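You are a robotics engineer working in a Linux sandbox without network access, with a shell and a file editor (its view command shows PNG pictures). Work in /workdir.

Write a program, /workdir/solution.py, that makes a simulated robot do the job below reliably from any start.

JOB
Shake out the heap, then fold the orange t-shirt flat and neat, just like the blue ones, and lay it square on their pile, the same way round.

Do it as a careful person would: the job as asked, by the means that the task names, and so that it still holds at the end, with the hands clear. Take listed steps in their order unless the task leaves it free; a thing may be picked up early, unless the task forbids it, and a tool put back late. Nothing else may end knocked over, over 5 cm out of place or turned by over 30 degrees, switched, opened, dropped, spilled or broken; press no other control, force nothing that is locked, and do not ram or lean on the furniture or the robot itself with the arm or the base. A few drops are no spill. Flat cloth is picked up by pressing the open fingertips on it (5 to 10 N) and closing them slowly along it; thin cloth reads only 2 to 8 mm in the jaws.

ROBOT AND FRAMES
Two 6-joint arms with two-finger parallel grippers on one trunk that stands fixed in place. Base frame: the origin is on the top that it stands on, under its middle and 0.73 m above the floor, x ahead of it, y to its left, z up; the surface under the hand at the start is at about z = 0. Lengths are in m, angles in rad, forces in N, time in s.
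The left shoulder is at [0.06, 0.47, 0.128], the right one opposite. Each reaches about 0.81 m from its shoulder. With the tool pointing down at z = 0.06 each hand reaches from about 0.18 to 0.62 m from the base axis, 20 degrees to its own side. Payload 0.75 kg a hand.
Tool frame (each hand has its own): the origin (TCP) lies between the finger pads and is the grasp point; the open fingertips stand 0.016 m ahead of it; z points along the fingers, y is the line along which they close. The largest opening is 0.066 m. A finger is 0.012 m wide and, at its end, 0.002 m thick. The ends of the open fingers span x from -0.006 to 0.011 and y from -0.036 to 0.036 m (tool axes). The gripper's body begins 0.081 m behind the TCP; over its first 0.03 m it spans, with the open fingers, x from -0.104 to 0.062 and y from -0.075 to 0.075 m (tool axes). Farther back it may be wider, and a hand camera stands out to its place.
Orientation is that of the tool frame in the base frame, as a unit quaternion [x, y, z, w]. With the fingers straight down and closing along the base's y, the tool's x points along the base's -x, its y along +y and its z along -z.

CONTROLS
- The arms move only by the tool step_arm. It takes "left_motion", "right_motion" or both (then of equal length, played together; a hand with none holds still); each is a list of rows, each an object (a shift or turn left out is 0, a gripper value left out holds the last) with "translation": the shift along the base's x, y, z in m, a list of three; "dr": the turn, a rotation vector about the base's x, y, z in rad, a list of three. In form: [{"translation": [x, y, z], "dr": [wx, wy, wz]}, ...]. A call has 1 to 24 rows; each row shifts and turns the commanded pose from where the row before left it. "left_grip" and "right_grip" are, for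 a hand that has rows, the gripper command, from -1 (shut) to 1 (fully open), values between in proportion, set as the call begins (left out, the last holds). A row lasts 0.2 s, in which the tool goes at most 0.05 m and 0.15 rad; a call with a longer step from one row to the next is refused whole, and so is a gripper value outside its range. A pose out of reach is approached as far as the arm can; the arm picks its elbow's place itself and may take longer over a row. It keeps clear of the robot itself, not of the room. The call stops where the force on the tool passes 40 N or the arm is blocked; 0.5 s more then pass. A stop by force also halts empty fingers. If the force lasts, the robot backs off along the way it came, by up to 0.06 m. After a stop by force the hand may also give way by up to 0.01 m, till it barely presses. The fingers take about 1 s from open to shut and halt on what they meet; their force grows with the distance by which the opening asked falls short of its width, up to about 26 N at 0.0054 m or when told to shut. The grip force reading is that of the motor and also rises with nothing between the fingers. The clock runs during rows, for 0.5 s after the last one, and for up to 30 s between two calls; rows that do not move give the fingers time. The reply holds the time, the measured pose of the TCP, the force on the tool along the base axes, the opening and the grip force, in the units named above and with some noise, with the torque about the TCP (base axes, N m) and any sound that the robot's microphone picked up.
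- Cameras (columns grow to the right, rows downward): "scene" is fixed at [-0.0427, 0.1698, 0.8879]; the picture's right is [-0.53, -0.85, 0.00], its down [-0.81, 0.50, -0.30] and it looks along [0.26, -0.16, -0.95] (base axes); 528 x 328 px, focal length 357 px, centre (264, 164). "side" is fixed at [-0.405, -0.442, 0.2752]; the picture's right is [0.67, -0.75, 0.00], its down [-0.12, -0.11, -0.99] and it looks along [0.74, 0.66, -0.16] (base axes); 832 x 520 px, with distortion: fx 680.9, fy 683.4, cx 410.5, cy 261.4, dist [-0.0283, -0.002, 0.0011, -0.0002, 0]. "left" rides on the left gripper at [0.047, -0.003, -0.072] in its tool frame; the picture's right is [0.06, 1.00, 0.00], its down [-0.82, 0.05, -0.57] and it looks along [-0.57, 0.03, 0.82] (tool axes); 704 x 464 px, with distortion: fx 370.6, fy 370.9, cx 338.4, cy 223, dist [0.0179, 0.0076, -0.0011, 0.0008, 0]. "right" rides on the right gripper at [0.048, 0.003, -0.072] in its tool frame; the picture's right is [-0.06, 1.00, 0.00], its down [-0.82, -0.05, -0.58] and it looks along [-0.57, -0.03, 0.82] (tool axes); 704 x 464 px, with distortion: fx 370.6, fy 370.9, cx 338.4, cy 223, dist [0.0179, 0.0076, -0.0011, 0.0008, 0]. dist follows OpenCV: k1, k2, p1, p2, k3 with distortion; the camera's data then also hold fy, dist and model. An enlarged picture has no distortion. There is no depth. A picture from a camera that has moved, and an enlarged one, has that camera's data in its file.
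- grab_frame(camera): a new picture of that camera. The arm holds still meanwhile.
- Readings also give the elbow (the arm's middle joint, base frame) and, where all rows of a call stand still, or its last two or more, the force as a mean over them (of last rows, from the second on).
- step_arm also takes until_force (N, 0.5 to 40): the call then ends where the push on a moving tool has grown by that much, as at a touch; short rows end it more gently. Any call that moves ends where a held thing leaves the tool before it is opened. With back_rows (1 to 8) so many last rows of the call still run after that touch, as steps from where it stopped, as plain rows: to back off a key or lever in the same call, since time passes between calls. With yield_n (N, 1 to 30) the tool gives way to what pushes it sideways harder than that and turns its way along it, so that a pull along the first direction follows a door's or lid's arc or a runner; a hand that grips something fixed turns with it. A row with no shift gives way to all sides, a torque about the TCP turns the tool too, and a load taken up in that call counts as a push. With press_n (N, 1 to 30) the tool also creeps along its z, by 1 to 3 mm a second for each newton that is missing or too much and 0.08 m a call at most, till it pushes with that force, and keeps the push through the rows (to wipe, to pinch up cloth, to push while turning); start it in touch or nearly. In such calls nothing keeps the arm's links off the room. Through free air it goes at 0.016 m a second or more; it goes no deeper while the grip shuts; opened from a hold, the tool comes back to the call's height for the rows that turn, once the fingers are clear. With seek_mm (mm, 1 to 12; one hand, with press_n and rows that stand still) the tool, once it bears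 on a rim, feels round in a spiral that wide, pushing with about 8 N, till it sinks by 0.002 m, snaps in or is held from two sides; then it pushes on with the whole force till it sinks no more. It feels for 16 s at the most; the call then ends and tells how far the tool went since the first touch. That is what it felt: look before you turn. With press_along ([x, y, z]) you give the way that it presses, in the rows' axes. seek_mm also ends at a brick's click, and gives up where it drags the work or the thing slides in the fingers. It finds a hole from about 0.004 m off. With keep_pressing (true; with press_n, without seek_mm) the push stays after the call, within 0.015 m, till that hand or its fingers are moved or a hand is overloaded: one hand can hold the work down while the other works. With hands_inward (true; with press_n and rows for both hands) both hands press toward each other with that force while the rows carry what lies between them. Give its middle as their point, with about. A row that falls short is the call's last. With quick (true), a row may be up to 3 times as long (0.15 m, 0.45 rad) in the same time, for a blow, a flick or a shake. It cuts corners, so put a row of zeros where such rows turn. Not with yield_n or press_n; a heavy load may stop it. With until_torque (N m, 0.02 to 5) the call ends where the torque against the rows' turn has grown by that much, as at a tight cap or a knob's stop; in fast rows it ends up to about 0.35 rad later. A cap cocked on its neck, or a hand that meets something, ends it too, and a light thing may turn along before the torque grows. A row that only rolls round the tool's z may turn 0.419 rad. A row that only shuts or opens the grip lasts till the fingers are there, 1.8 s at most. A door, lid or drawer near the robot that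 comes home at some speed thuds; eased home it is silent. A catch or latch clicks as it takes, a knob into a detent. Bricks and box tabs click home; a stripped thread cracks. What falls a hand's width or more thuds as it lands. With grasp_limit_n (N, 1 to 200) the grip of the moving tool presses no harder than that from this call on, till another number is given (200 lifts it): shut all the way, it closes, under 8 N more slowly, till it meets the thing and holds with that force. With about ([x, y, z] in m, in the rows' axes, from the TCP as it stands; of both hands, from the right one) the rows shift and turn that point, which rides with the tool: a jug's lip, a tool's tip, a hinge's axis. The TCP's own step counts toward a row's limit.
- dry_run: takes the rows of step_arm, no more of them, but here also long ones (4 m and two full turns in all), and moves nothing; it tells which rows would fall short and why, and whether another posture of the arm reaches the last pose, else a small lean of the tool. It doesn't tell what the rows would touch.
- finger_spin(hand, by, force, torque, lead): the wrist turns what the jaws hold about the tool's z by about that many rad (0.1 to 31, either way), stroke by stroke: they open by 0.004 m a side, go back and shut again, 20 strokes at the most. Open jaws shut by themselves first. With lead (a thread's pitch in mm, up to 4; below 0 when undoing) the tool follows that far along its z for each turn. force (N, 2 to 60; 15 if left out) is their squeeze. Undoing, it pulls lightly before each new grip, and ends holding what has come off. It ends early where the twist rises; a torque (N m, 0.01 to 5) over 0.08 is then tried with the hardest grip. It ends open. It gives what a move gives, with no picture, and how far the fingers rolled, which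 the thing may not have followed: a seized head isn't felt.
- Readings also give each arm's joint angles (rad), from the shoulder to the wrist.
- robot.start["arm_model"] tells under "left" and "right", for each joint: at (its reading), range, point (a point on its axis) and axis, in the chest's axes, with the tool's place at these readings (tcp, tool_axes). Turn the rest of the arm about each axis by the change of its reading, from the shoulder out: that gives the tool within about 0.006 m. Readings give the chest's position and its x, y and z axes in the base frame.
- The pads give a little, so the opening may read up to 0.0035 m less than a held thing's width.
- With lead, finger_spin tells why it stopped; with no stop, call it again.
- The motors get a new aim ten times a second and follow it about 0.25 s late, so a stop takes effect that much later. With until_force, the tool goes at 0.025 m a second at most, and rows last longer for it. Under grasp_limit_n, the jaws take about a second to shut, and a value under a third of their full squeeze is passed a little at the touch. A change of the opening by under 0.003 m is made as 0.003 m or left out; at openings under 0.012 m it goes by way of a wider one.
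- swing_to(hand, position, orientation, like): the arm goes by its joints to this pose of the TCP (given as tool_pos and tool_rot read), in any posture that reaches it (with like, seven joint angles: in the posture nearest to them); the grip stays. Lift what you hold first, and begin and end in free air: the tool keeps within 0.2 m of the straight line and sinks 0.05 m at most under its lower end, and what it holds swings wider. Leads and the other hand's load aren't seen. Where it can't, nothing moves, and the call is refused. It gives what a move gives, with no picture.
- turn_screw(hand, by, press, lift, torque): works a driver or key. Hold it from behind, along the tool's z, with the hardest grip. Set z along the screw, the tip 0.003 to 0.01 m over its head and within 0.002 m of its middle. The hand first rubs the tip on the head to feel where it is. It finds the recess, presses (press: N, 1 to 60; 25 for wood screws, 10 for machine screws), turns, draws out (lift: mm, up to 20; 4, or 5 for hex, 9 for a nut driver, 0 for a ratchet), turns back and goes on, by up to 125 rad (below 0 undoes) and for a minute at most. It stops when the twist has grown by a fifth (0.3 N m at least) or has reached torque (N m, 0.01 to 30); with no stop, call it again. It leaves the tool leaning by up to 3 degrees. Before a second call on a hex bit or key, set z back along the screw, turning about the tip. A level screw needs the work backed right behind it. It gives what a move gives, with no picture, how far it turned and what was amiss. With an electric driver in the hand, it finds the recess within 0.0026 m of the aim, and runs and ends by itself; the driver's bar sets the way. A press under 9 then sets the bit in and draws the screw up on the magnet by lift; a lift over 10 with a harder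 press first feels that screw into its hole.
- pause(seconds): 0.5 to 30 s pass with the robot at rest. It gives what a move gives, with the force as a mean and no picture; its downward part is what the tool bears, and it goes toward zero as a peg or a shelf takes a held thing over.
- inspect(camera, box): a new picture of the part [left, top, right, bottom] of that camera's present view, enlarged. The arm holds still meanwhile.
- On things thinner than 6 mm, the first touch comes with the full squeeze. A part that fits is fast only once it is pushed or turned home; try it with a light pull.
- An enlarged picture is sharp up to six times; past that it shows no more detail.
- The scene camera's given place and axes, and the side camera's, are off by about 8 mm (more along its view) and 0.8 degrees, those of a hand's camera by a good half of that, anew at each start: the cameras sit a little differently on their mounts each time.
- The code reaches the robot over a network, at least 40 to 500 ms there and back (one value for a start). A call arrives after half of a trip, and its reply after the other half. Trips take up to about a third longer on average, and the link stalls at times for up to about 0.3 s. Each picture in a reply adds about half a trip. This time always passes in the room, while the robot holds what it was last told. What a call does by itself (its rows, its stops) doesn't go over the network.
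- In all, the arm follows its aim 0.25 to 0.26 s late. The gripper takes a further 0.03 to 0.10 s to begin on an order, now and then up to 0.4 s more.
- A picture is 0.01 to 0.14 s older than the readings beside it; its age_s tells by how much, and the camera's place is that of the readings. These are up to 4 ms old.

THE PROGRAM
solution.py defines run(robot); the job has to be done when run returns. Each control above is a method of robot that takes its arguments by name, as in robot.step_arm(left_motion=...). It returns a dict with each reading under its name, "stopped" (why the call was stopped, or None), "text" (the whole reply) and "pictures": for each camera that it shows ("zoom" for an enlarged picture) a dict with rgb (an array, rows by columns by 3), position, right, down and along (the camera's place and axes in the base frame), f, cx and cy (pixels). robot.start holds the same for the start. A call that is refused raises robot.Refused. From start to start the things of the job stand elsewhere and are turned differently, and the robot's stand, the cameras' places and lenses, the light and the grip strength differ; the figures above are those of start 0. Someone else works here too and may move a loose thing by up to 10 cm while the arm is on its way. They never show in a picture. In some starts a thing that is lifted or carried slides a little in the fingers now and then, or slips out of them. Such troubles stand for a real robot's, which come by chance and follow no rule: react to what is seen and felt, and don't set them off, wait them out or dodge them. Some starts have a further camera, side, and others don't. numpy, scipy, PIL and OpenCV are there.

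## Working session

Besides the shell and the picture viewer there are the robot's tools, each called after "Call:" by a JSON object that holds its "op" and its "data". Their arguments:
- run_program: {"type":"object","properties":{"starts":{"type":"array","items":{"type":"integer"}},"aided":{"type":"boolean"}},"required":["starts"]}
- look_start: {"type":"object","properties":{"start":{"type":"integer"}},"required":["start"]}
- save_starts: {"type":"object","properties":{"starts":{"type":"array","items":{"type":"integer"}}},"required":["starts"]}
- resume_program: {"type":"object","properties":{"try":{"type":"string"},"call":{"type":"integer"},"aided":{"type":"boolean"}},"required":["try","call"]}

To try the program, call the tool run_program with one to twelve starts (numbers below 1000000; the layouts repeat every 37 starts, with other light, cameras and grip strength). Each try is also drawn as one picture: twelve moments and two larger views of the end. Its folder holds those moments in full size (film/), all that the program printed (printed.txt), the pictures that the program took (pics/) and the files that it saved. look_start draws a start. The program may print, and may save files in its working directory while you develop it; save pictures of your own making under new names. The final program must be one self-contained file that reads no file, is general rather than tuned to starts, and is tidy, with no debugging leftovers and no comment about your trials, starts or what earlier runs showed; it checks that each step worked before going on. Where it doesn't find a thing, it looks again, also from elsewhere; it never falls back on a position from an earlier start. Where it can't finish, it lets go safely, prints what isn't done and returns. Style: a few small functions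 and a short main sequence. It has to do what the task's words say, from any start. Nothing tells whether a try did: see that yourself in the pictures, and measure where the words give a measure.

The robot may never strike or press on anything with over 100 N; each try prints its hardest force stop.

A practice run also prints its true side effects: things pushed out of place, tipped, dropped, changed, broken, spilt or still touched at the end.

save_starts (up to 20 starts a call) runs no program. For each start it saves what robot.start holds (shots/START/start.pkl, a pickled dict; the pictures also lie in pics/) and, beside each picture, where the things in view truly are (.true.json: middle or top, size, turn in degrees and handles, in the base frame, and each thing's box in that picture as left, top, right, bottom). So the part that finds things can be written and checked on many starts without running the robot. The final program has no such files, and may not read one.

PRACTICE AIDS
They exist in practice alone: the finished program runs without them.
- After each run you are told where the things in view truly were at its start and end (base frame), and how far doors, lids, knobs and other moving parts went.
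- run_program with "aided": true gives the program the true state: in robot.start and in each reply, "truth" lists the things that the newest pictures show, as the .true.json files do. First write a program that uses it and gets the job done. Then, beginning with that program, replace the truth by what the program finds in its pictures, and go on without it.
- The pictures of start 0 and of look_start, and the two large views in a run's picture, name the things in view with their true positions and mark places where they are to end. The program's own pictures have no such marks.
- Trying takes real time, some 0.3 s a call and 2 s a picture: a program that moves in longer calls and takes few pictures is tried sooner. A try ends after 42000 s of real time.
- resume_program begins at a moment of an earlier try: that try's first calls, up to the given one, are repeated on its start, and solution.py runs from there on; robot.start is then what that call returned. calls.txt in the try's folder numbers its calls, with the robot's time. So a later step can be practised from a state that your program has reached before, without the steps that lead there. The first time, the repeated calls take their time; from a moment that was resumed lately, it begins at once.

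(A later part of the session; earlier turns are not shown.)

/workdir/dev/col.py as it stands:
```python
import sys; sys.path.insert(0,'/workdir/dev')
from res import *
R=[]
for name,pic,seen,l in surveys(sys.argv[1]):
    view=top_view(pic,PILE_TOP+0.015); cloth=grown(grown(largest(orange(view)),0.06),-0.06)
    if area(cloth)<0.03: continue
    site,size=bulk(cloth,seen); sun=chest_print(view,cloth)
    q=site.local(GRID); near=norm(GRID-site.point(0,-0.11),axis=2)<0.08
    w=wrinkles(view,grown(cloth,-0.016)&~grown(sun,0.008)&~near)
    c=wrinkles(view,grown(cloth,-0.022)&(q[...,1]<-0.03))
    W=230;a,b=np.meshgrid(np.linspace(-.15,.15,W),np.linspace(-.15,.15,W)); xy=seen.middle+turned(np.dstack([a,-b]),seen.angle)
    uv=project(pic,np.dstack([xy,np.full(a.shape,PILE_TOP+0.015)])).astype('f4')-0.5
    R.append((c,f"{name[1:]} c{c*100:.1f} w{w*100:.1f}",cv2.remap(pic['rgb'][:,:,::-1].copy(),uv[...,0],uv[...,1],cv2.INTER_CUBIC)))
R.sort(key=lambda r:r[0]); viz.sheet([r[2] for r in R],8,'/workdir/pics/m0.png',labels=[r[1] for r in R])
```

View /workdir/pics/m0.png

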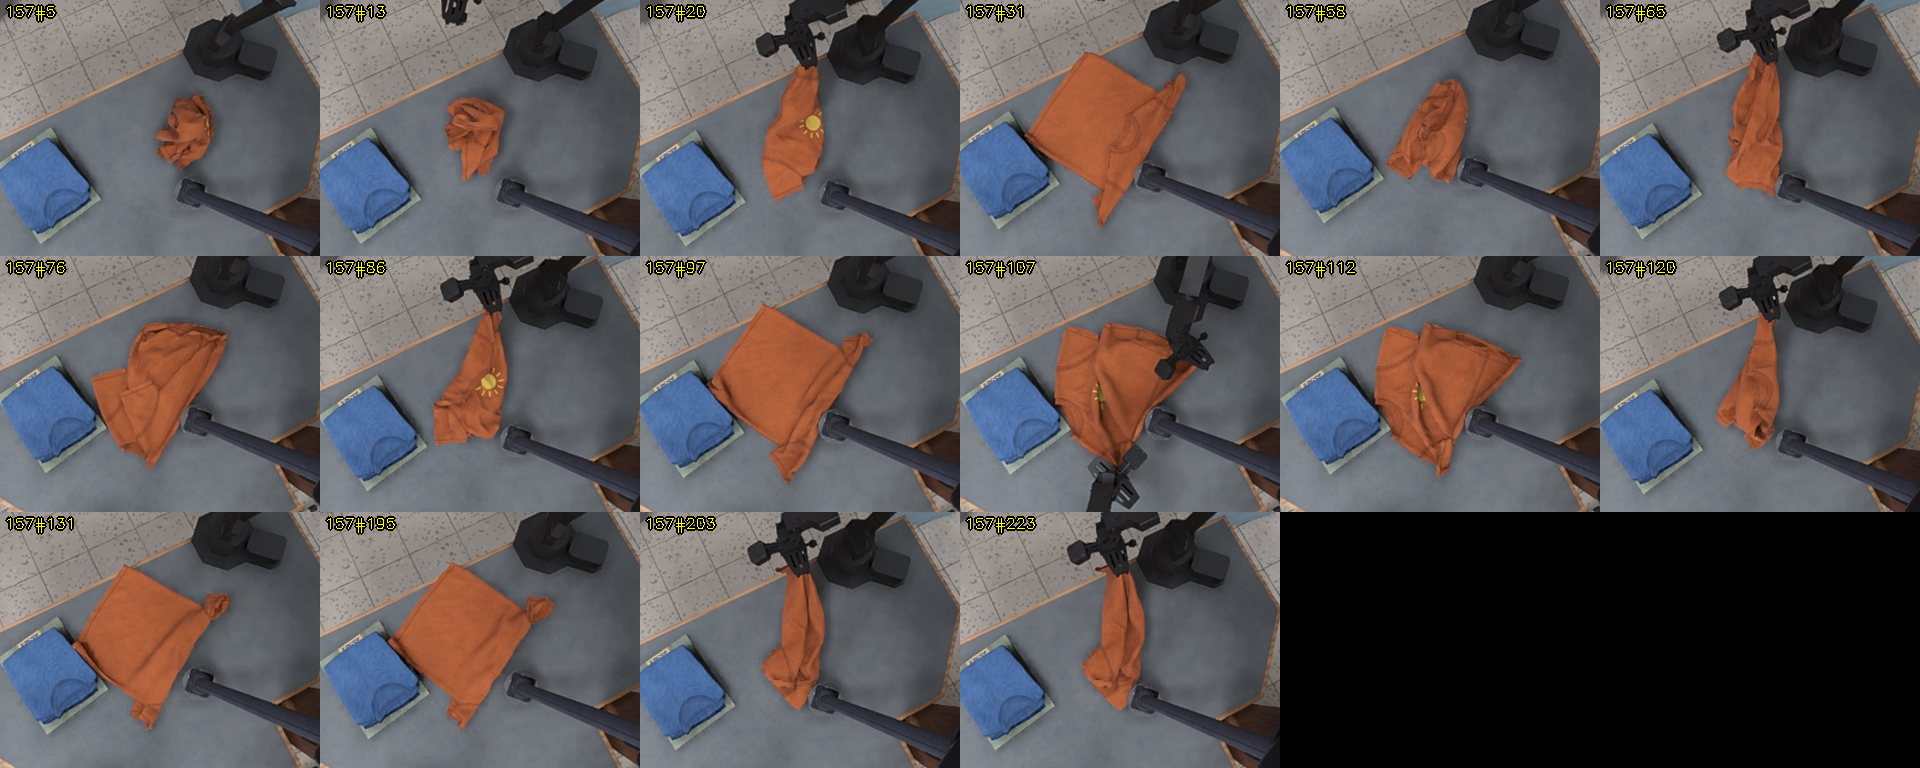

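```bash
cd /workdir && timeout 400 python3 dev/col.py '044*,045*,046*'
```

```text
(no output)
```

View /workdir/pics/m0.png

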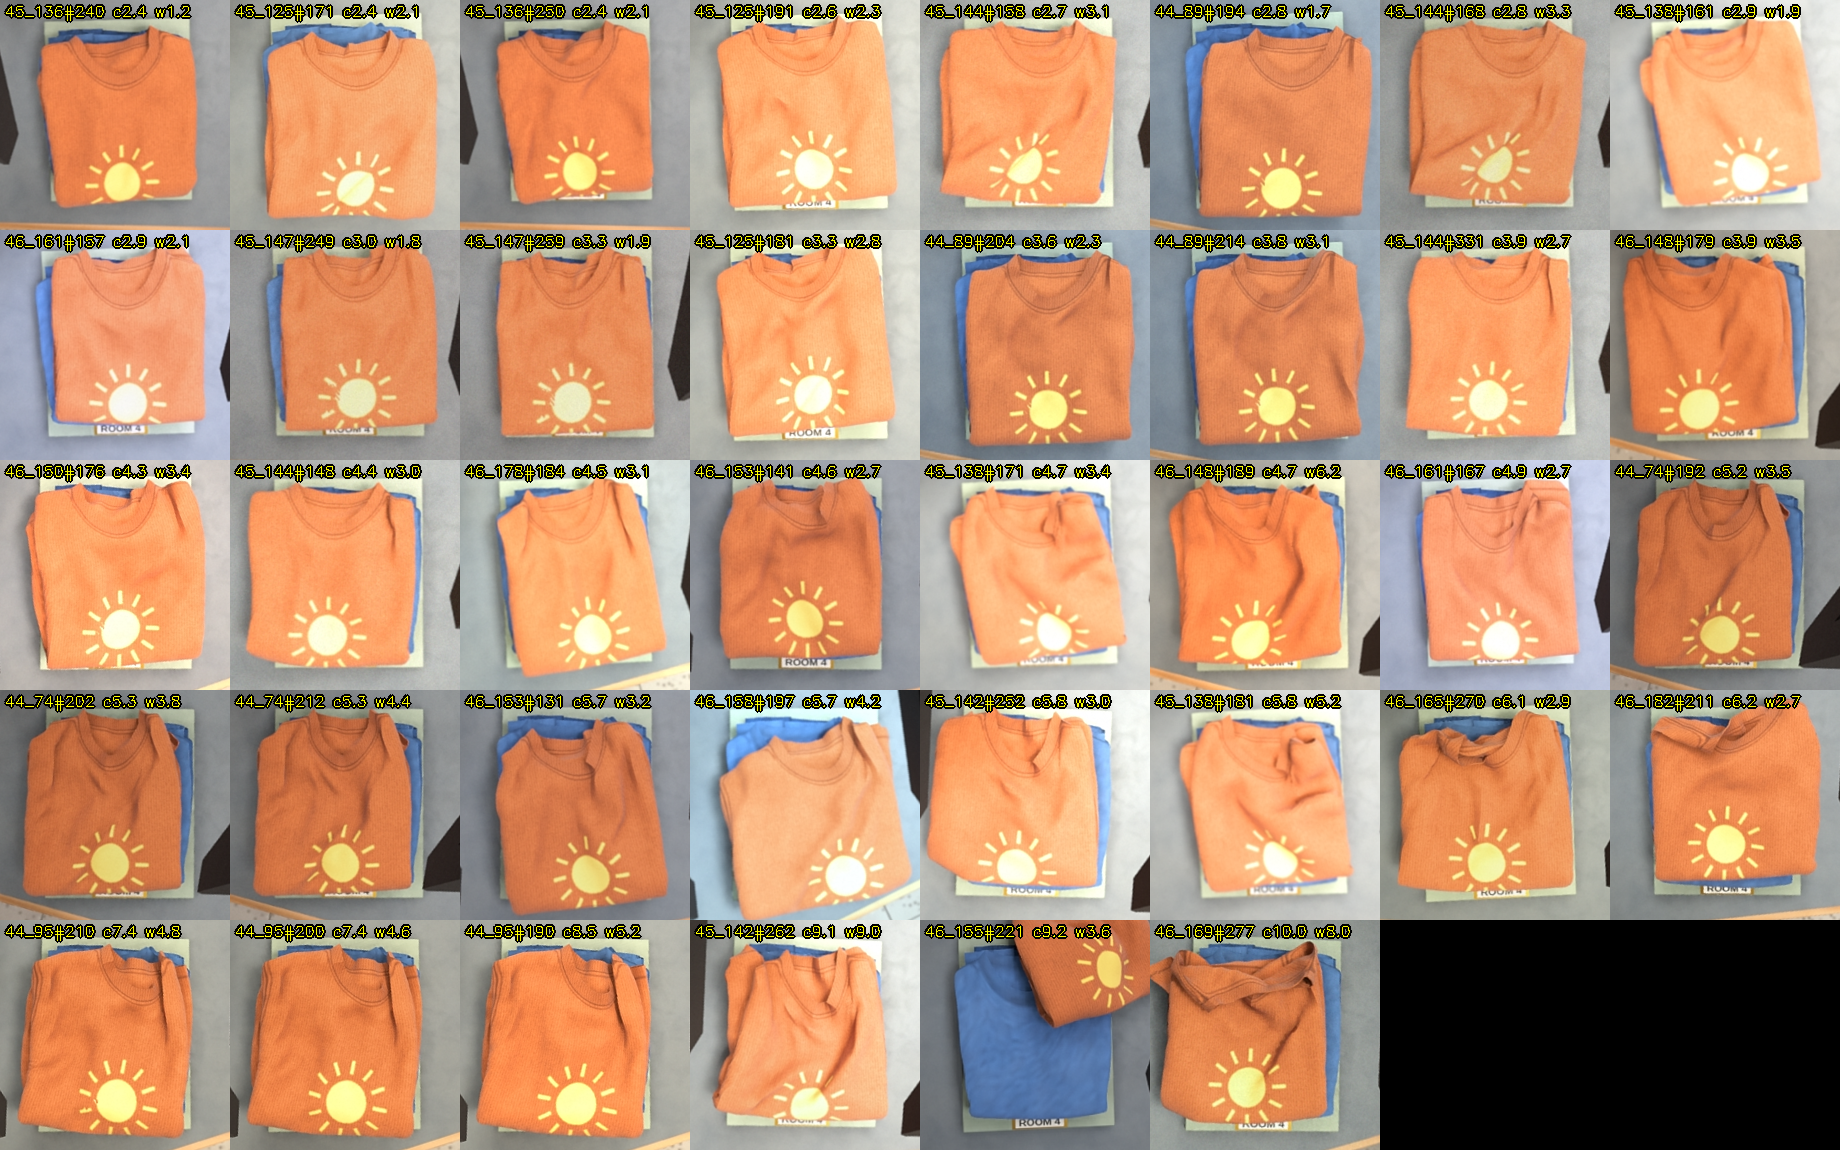

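```bash
cd /workdir && diff dev/job_v17_045.py dev/job_v18_046.py | sed -n '/slip_out\|RELEASE\|scoop\|hover(spots\|creep\|depths\|SKEW/p'; grep -n "RELEASE\|slip_out" runs/045_start136/solution.py runs/044_start89/solution.py; grep -h RELEASE runs/04[45]*/log.txt | head -30; grep -c RELEASE runs/045*/log.txt
```

```text
<     arms.hover(spots, 0.045, 0.019)
>     arms.hover(spots, 0.05, 0.021)
< RELEASE = 0.026
> RELEASE = 0.02
runs/045_start136/solution.py:561:    def slip_out(self, hands, z, gap):
runs/045_start136/solution.py:938:        arms.slip_out(HANDS, 0.035, 0.036)
runs/045_start136/solution.py:998:        arms.slip_out(["right"], PILE_TOP + 0.058, RELEASE)
runs/045_start136/solution.py:1003:    arms.slip_out(["left"] if swing else HANDS, PILE_TOP + 0.058, RELEASE)
runs/045_start136/solution.py:1083:RELEASE = 0.026
runs/045_start136/solution.py:1156:    global note,look,take_side,square_up,RELEASE,SQUARE
runs/045_start136/solution.py:1160:    RELEASE=(0.02,0.03)[int(robot.start['left_tool_pos'][0]*1e4)%2]; note('RELEASE',RELEASE)
runs/045_start136/solution.py:1165:        global RELEASE
runs/045_start136/solution.py:1170:        finally: RELEASE=round(0.05-RELEASE,3)
runs/044_start89/solution.py:566:    def slip_out(self, hand, z):
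runs/044_start89/solution.py:942:            arms.slip_out(h, 0.04)
runs/044_start89/solution.py:995:    arms.slip_out("right", PILE_TOP + 0.06)
runs/044_start89/solution.py:1002:    arms.slip_out("left", PILE_TOP + 0.056)
RELEASE 0.03
RELEASE 0.03
RELEASE 0.03
RELEASE 0.02
RELEASE 0.03
RELEASE 0.03
RELEASE 0.03
RELEASE 0.03
RELEASE 0.02
RELEASE 0.02
RELEASE 0.02
RELEASE 0.02
runs/045_start113/log.txt:1
runs/045_start121/log.txt:1
runs/045_start124/log.txt:1
runs/045_start125/log.txt:1
runs/045_start127/log.txt:1
runs/045_start128/log.txt:1
runs/045_start136/log.txt:1
runs/045_start138/log.txt:1
runs/045_start142/log.txt:1
runs/045_start144/log.txt:1
runs/045_start145/log.txt:1
runs/045_start147/log.txt:1
```

```bash
cd /workdir && for r in 150 153 158 178; do echo $r; grep -n "grab_frame" runs/046_start$r/log.txt | tail -17 | awk '{printf "%s %s; ", $1,$3}' | sed 's/[0-9]*://g; s/camera=//g'; echo; done
```

```text
150
136 scene; 141 scene; 143 side; 144 scene; 149 side; 150 scene; 152 side; 153 scene; 162 side; 163 scene; 170 side; 171 scene; 176 left; 178 side; 179 scene; 180 side; 181 scene; 
153
104 scene; 109 side; 110 scene; 112 side; 113 scene; 118 side; 119 scene; 125 side; 126 scene; 131 left; 133 side; 134 scene; 141 left; 143 side; 144 scene; 145 side; 146 scene; 
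158
150 side; 151 scene; 156 scene; 161 scene; 163 side; 164 scene; 169 side; 170 scene; 172 side; 173 scene; 184 side; 185 scene; 191 side; 192 scene; 197 left; 199 side; 200 scene; 
178
136 left; 138 scene; 144 scene; 150 scene; 156 scene; 161 scene; 163 side; 164 scene; 169 side; 170 scene; 172 side; 173 scene; 178 side; 179 scene; 184 left; 186 side; 187 scene; 
```

```bash
cd /workdir && grep RELEASE runs/045*/log.txt | tr '\n' ' '; timeout 200 python3 dev/at.py 6 320 0.19 046_150:143,144,149,152,162,163 046_153:103,104,109,112,118,119 046_158:163,164,169,172,184,185 046_178:163,164,169,172,178,179
```

```text
runs/045_start113/log.txt:RELEASE 0.03 runs/045_start121/log.txt:RELEASE 0.03 runs/045_start124/log.txt:RELEASE 0.03 runs/045_start125/log.txt:RELEASE 0.02 runs/045_start127/log.txt:RELEASE 0.03 runs/045_start128/log.txt:RELEASE 0.03 runs/045_start136/log.txt:RELEASE 0.03 runs/045_start138/log.txt:RELEASE 0.03 runs/045_start142/log.txt:RELEASE 0.02 runs/045_start144/log.txt:RELEASE 0.02 runs/045_start145/log.txt:RELEASE 0.02 runs/045_start147/log.txt:RELEASE 0.02 
```

View /workdir/pics/m0.png

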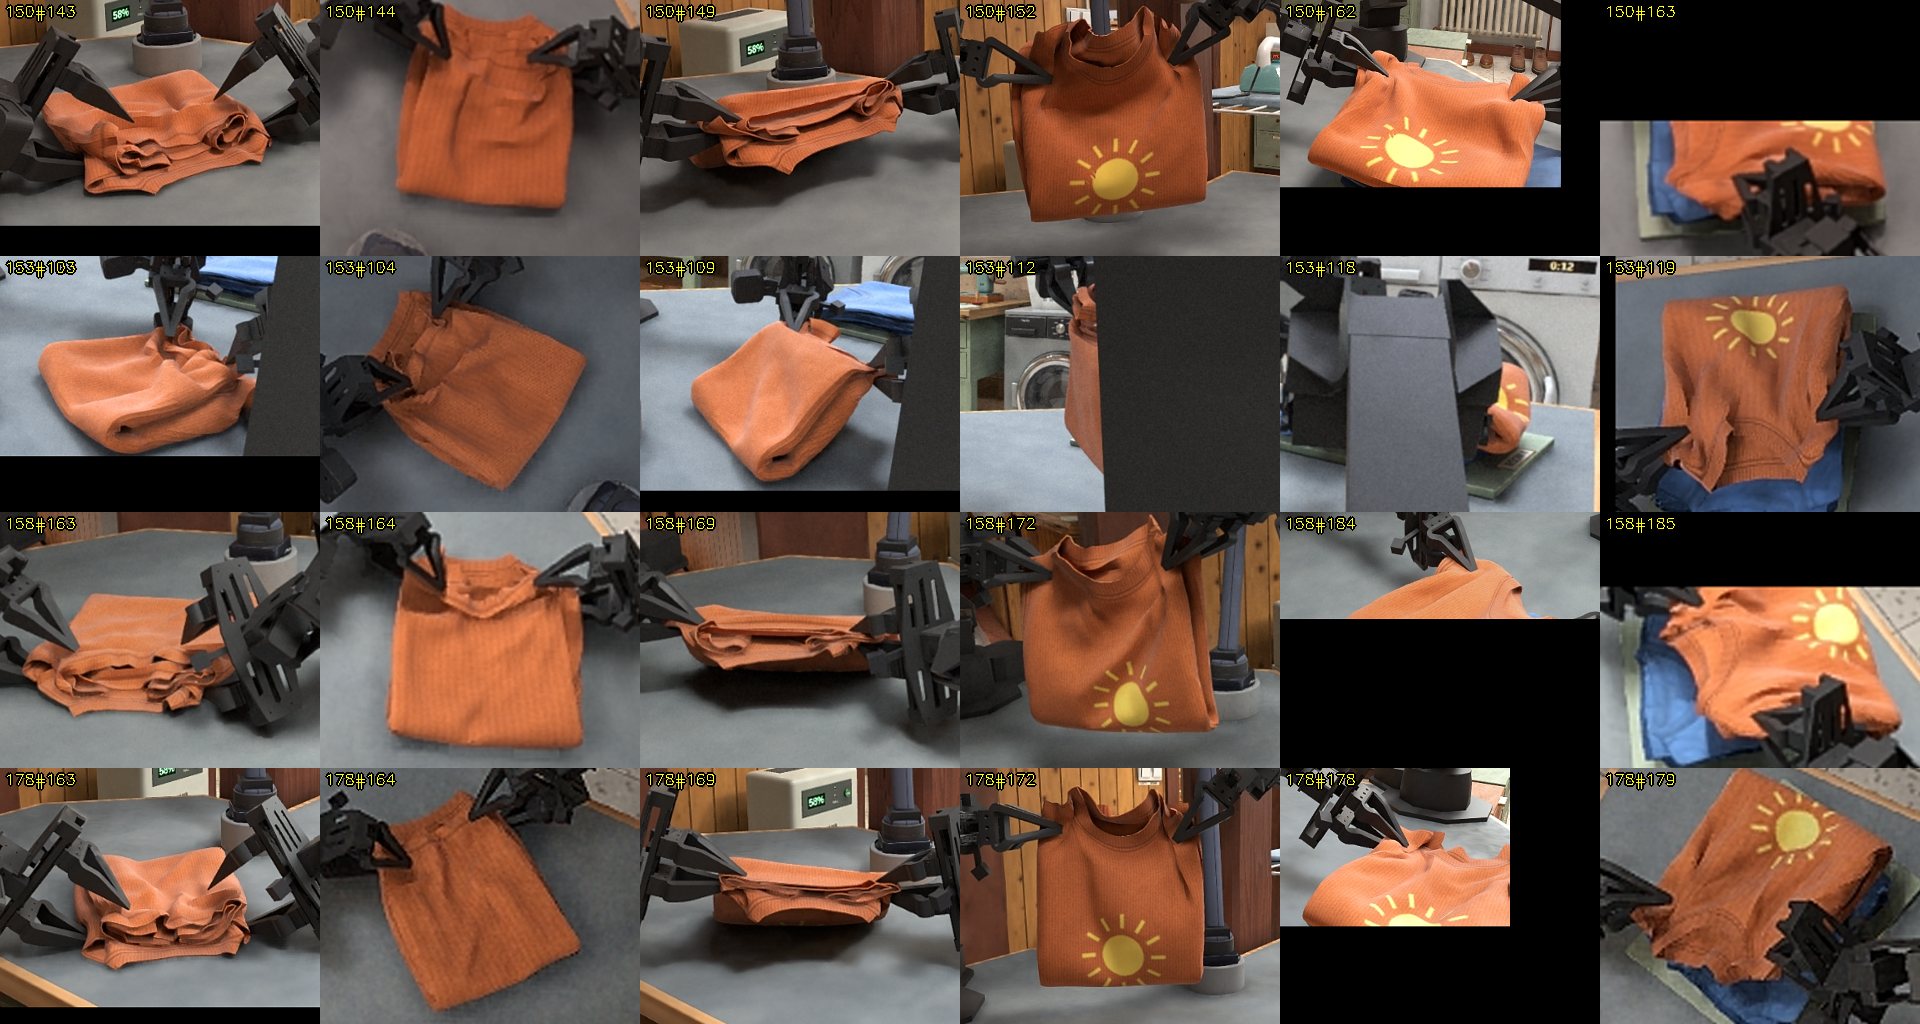

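```bash
cd /workdir && for v in v10_037 v11_039 v12_040 v13_041 v14_042 v15_043 v16_044; do echo "=== $v"; awk '/^def scoop/{p=1} p&&/^def /&&!/^def scoop/{p=0} p' dev/job_$v.py | grep -v '^$' | cut -c1-170; grep -n "^SKEW\|^STEEP" dev/job_$v.py; done
```

```text
=== v10_037
826:SKEW = {"left": 0.65, "right": -0.25}
=== v11_039
845:SKEW = {"left": 0.65, "right": -0.25}
=== v12_040
862:SKEW = {"left": 0.65, "right": -0.25}
=== v13_041
=== v14_042
29:SKEW = {"left": 0.65, "right": -0.12}  # of the hands that lay the folded shirt down
=== v15_043
29:SKEW = {"left": 0.65, "right": -0.12}  # of the hands that lay the folded shirt down
=== v16_044
31:SKEW = {"left": 0.65, "right": -0.12}  # of the hands that lay the folded shirt down
32:STEEP, LEVEL = 0.57, 0.17  # their fingers' dip on the table and above it
```

```bash
cd /workdir && for v in v11_039 v12_040 v13_041 v14_042 v15_043 v16_044; do echo "=== $v"; awk '/^def take_shoulders/{p=1} p&&/^def /&&!/^def take_shoulders/{p=0} p' dev/job_$v.py | grep -v '^$\|note(\|require\|look' | cut -c1-190; done
```

```text
=== v11_039
def take_shoulders(arms, table, site):
    """Slip a finger under each side of the folded shirt, below the shoulders. Returns the length from there to the fold."""
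    site, size = squared(cloth, site)
    across, b, spots = site.angle % np.pi, size[1] / 2 - 0.168, {}
    row = GRID[cloth & (abs(site.local(GRID)[..., 1] - b) < 0.01)]
    for h in HANDS:
        edge = row[np.argmax(SIDE[h] * row @ heading(across))]
        xy = site.point(site.local(edge)[0], b) + SIDE[h] * 0.012 * heading(across)
        _, _, _, yaw, *tilt = side_grip(h, at(xy, 0.02), across, 0)
        spots[h] = xy, yaw, tilt
    arms.hover(spots, 0.045, 0.019)
    arms.touch(spots, 0.019)
    ends = {h: spots[h][0] - SIDE[h] * 0.052 * heading(across) + arms.offset[h] for h in HANDS}
    for _ in range(4):
        with suppress(Setback):
            arms.press({h: [arms.shifted(h, ends[h] - arms.aim[h][:2])] for h in HANDS}, step=0.0035, force=3)
            break
    arms.go({h: 5 * [arms.aim[h]] for h in HANDS}, 0)
    return size[1] / 2 - b
=== v12_040
def take_shoulders(arms, table, site):
    """Slip a finger under each side of the folded shirt, below the shoulders. Returns the length from there to the fold."""
    site, size = squared(cloth, site)
    across, b, spots = site.angle % np.pi, size[1] / 2 - 0.168, {}
    row = GRID[cloth & (abs(site.local(GRID)[..., 1] - b) < 0.01)]
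    for h in HANDS:
        edge = row[np.argmax(SIDE[h] * row @ heading(across))]
        xy = site.point(site.local(edge)[0], b) + SIDE[h] * 0.012 * heading(across)
        _, _, _, yaw, *tilt = side_grip(h, at(xy, 0.02), across, 0)
        spots[h] = xy, yaw, tilt
    arms.hover(spots, 0.045, 0.019)
    arms.touch(spots, 0.019)
    ends = {h: spots[h][0] - SIDE[h] * 0.052 * heading(across) + arms.offset[h] for h in HANDS}
    for _ in range(4):
        with suppress(Setback):
            arms.press({h: [arms.shifted(h, ends[h] - arms.aim[h][:2])] for h in HANDS}, step=0.0035, force=3)
            break
    arms.go({h: 5 * [arms.aim[h]] for h in HANDS}, 0)
    return size[1] / 2 - b
=== v13_041
def take_shoulders(arms, table, site):
    """Slip a finger under each side of the folded shirt, below the shoulders. Returns the length from there to the fold."""
    site, size = squared(cloth, site)
    across, b, spots = site.angle % np.pi, size[1] / 2 - 0.168, {}
    row = GRID[cloth & (abs(site.local(GRID)[..., 1] - b) < 0.01)]
    for h in HANDS:
        edge = row[np.argmax(SIDE[h] * row @ heading(across))]
        xy = site.point(site.local(edge)[0], b) + SIDE[h] * 0.012 * heading(across)
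        _, _, _, yaw, *tilt = side_grip(h, at(xy, 0.02), across, 0)
        spots[h] = xy, yaw, tilt
    arms.hover(spots, 0.045, 0.019)
    arms.touch(spots, 0.019)
    ends = {h: spots[h][0] - SIDE[h] * 0.052 * heading(across) + arms.offset[h] for h in HANDS}
    for _ in range(4):
        with suppress(Setback):
            arms.press({h: [arms.shifted(h, ends[h] - arms.aim[h][:2])] for h in HANDS}, step=0.0035, force=3)
            break
    arms.go({h: 5 * [arms.aim[h]] for h in HANDS}, 0)
    return size[1] / 2 - b
=== v14_042
def take_shoulders(arms, table, site, below):
    """Slip a finger under each side of the folded shirt, so far below the collar. Returns the length from there to the fold."""
    for _ in range(3):
        site, size = squared(cloth, site)
        across, b, spots = site.angle % np.pi, below - size[1] / 2, {}
        row = GRID[cloth & (abs(site.local(GRID)[..., 1] - b) < 0.01)]
        for h in HANDS:
            edge = row[np.argmax(SIDE[h] * row @ heading(across))]
            xy = site.point(site.local(edge)[0], b) + SIDE[h] * 0.012 * heading(across)
            _, _, _, yaw, *tilt = side_grip(h, at(xy, 0.02), across, 0)
            spots[h] = xy, yaw, tilt
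        if arms.scoop(spots, {h: -SIDE[h] * 0.052 * heading(across) for h in HANDS}):
            return size[1] - below
        arms.slip_out()
    raise Setback("the folded shirt could not be picked up")
=== v15_043
def take_shoulders(arms, table, site):
    """Slip a finger under each side of the folded shirt, just short of its hem. Returns its length and each hand's drop."""
    for _ in range(3):
        site, size = squared(cloth, site)
        across, spots = site.angle % np.pi, {}
        b = np.clip(2 * size[1] - 0.45, 0.056, 0.09) - size[1] / 2
        row = GRID[cloth & (abs(site.local(GRID)[..., 1] - b) < 0.01)]
        for h in HANDS:
            edge = row[np.argmax(SIDE[h] * row @ heading(across))]
            xy = site.point(site.local(edge)[0], b) + SIDE[h] * 0.012 * heading(across)
            _, _, _, yaw, *tilt = side_grip(h, at(xy, 0.02), across, 0)
            spots[h] = xy, yaw, tilt
        if arms.scoop(spots, {h: -SIDE[h] * 0.052 * heading(across) for h in HANDS}):
            return size[1], {h: drop_from(arms, h, cloth, view, site, size[1] / 2 - b) for h in HANDS}
        for h in sorted(HANDS, key=arms.holds):
            arms.slip_out(h, 0.03)
    raise Setback("the folded shirt could not be picked up")
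=== v16_044
def take_shoulders(arms, table, site):
    """Slip a finger under each side of the folded shirt, just short of its hem. Returns each hand's drop."""
    for attempt in range(3):
        site, size = squared(cloth, site)
        across, spots = site.angle % np.pi, {}
        b = np.clip(2 * size[1] - 0.45, 0.06, 0.09) - size[1] / 2
        row = GRID[cloth & (abs(site.local(GRID)[..., 1] - b) < 0.01)]
        for h in HANDS:
            edge = row[np.argmax(SIDE[h] * row @ heading(across))]
            xy = site.point(site.local(edge)[0], b) + SIDE[h] * 0.012 * heading(across)
            _, _, _, yaw, *tilt = side_grip(h, at(xy, 0.02), across, 0, STEEP)
            spots[h] = xy, yaw, tilt
        arms.slip_under(spots, {h: -SIDE[h] * 0.058 * heading(across) for h in HANDS})
        if clamp_sides(arms, across, attempt == 0):
            return {h: drop_from(arms, h, cloth, view, site, size[1] / 2 - b) for h in HANDS}
        arms.go({h: [side_grip(h, at(arms.aim[h], 0.04), across, 0, STEEP)] for h in HANDS})
        for h in sorted(HANDS, key=arms.holds):
            arms.slip_out(h, 0.04)
    raise Setback("the folded shirt could not be picked up")
```

```bash
cd /workdir && for d in runs/04[56]*; do grep -h "^finger\|^packet\|^span 0.1" $d/log.txt | sed 's/fill.*//; s/packet \[[^]]*\]/P/; s/finger \(.\)[a-z]* [0-9]* \(\[[^]]*\]\).*/\1\2/' | tr '\n' ' ' | sed "s/^/${d#*start}: /; s/  */ /g"; echo; done | grep -v '^$'
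```

```text
121: P -1.312 [0.211 0.262] l[-0. -0.007] r[-0.007 0.006] span 0.13 0.164 -0.01 
125: P -1.292 [0.223 0.249] l[-0.005 0.012] r[ 0.017 -0.007] span 0.157 0.17 0.05 
136: P -1.332 [0.205 0.247] l[-0.028 -0.008] r[-0.005 -0.002] span 0.142 0.166 -0.03 
138: P -1.312 [0.216 0.255] l[-0.026 -0.012] span 0.15 0.172 -0.02 
142: P 1.66 [0.231 0.247] l[0.003 0.009] r[0.015 0.023] span 0.149 0.167 -0.03 
144: P -1.292 [0.222 0.254] l[-0.013 -0.003] r[0.014 0.003] span 0.162 0.172 -0.06 P -1.332 [0.21 0.259] l[-0.011 -0.003] r[0.016 0. ] span 0.165 0.171 -0.1 
147: P -1.352 [0.21 0.256] l[-0.027 -0.009] r[-0.014 0.01 ] span 0.12 0.17 -0.01 
148: P -1.272 [0.221 0.25 ] l[ 0.015 -0.005] r[ 0.006 -0.008] span 0.168 0.169 0.07 
150: P -1.292 [0.223 0.259] l[-0.004 -0.003] r[ 0.014 -0.003] span 0.159 0.165 0.0 
153: P 1.69 [0.214 0.258] l[-0. 0.009] r[-0.021 -0.005] span 0.144 0.168 0.02 
155: P -1.332 [0.217 0.256] l[ 0.013 -0.015] r[ 0.008 -0.001] span 0.147 0.167 -0.01 
158: P 1.68 [0.234 0.249] l[-0.007 -0.006] P 1.72 [0.236 0.251] l[-0.001 0.001] span 0.159 0.171 -0.03 
161: P -1.292 [0.204 0.244] l[-0.014 -0.002] r[ 0.01 -0.017] span 0.148 0.159 -0.02 
165: P 1.74 [0.224 0.247] l[-0. -0.001] r[0.02 0.005] span 0.158 0.162 -0.04 
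169: P 1.76 [0.228 0.265] l[0.025 0.007] span 0.15 0.161 -0.02 
178: P 1.66 [0.207 0.256] l[-0.006 -0.005] r[-0.023 -0.008] span 0.141 0.173 0.06 
182: P 1.69 [0.216 0.261] l[-0.015 -0.018] r[ 0.02 -0.016] span 0.17 0.167 0.03 
```

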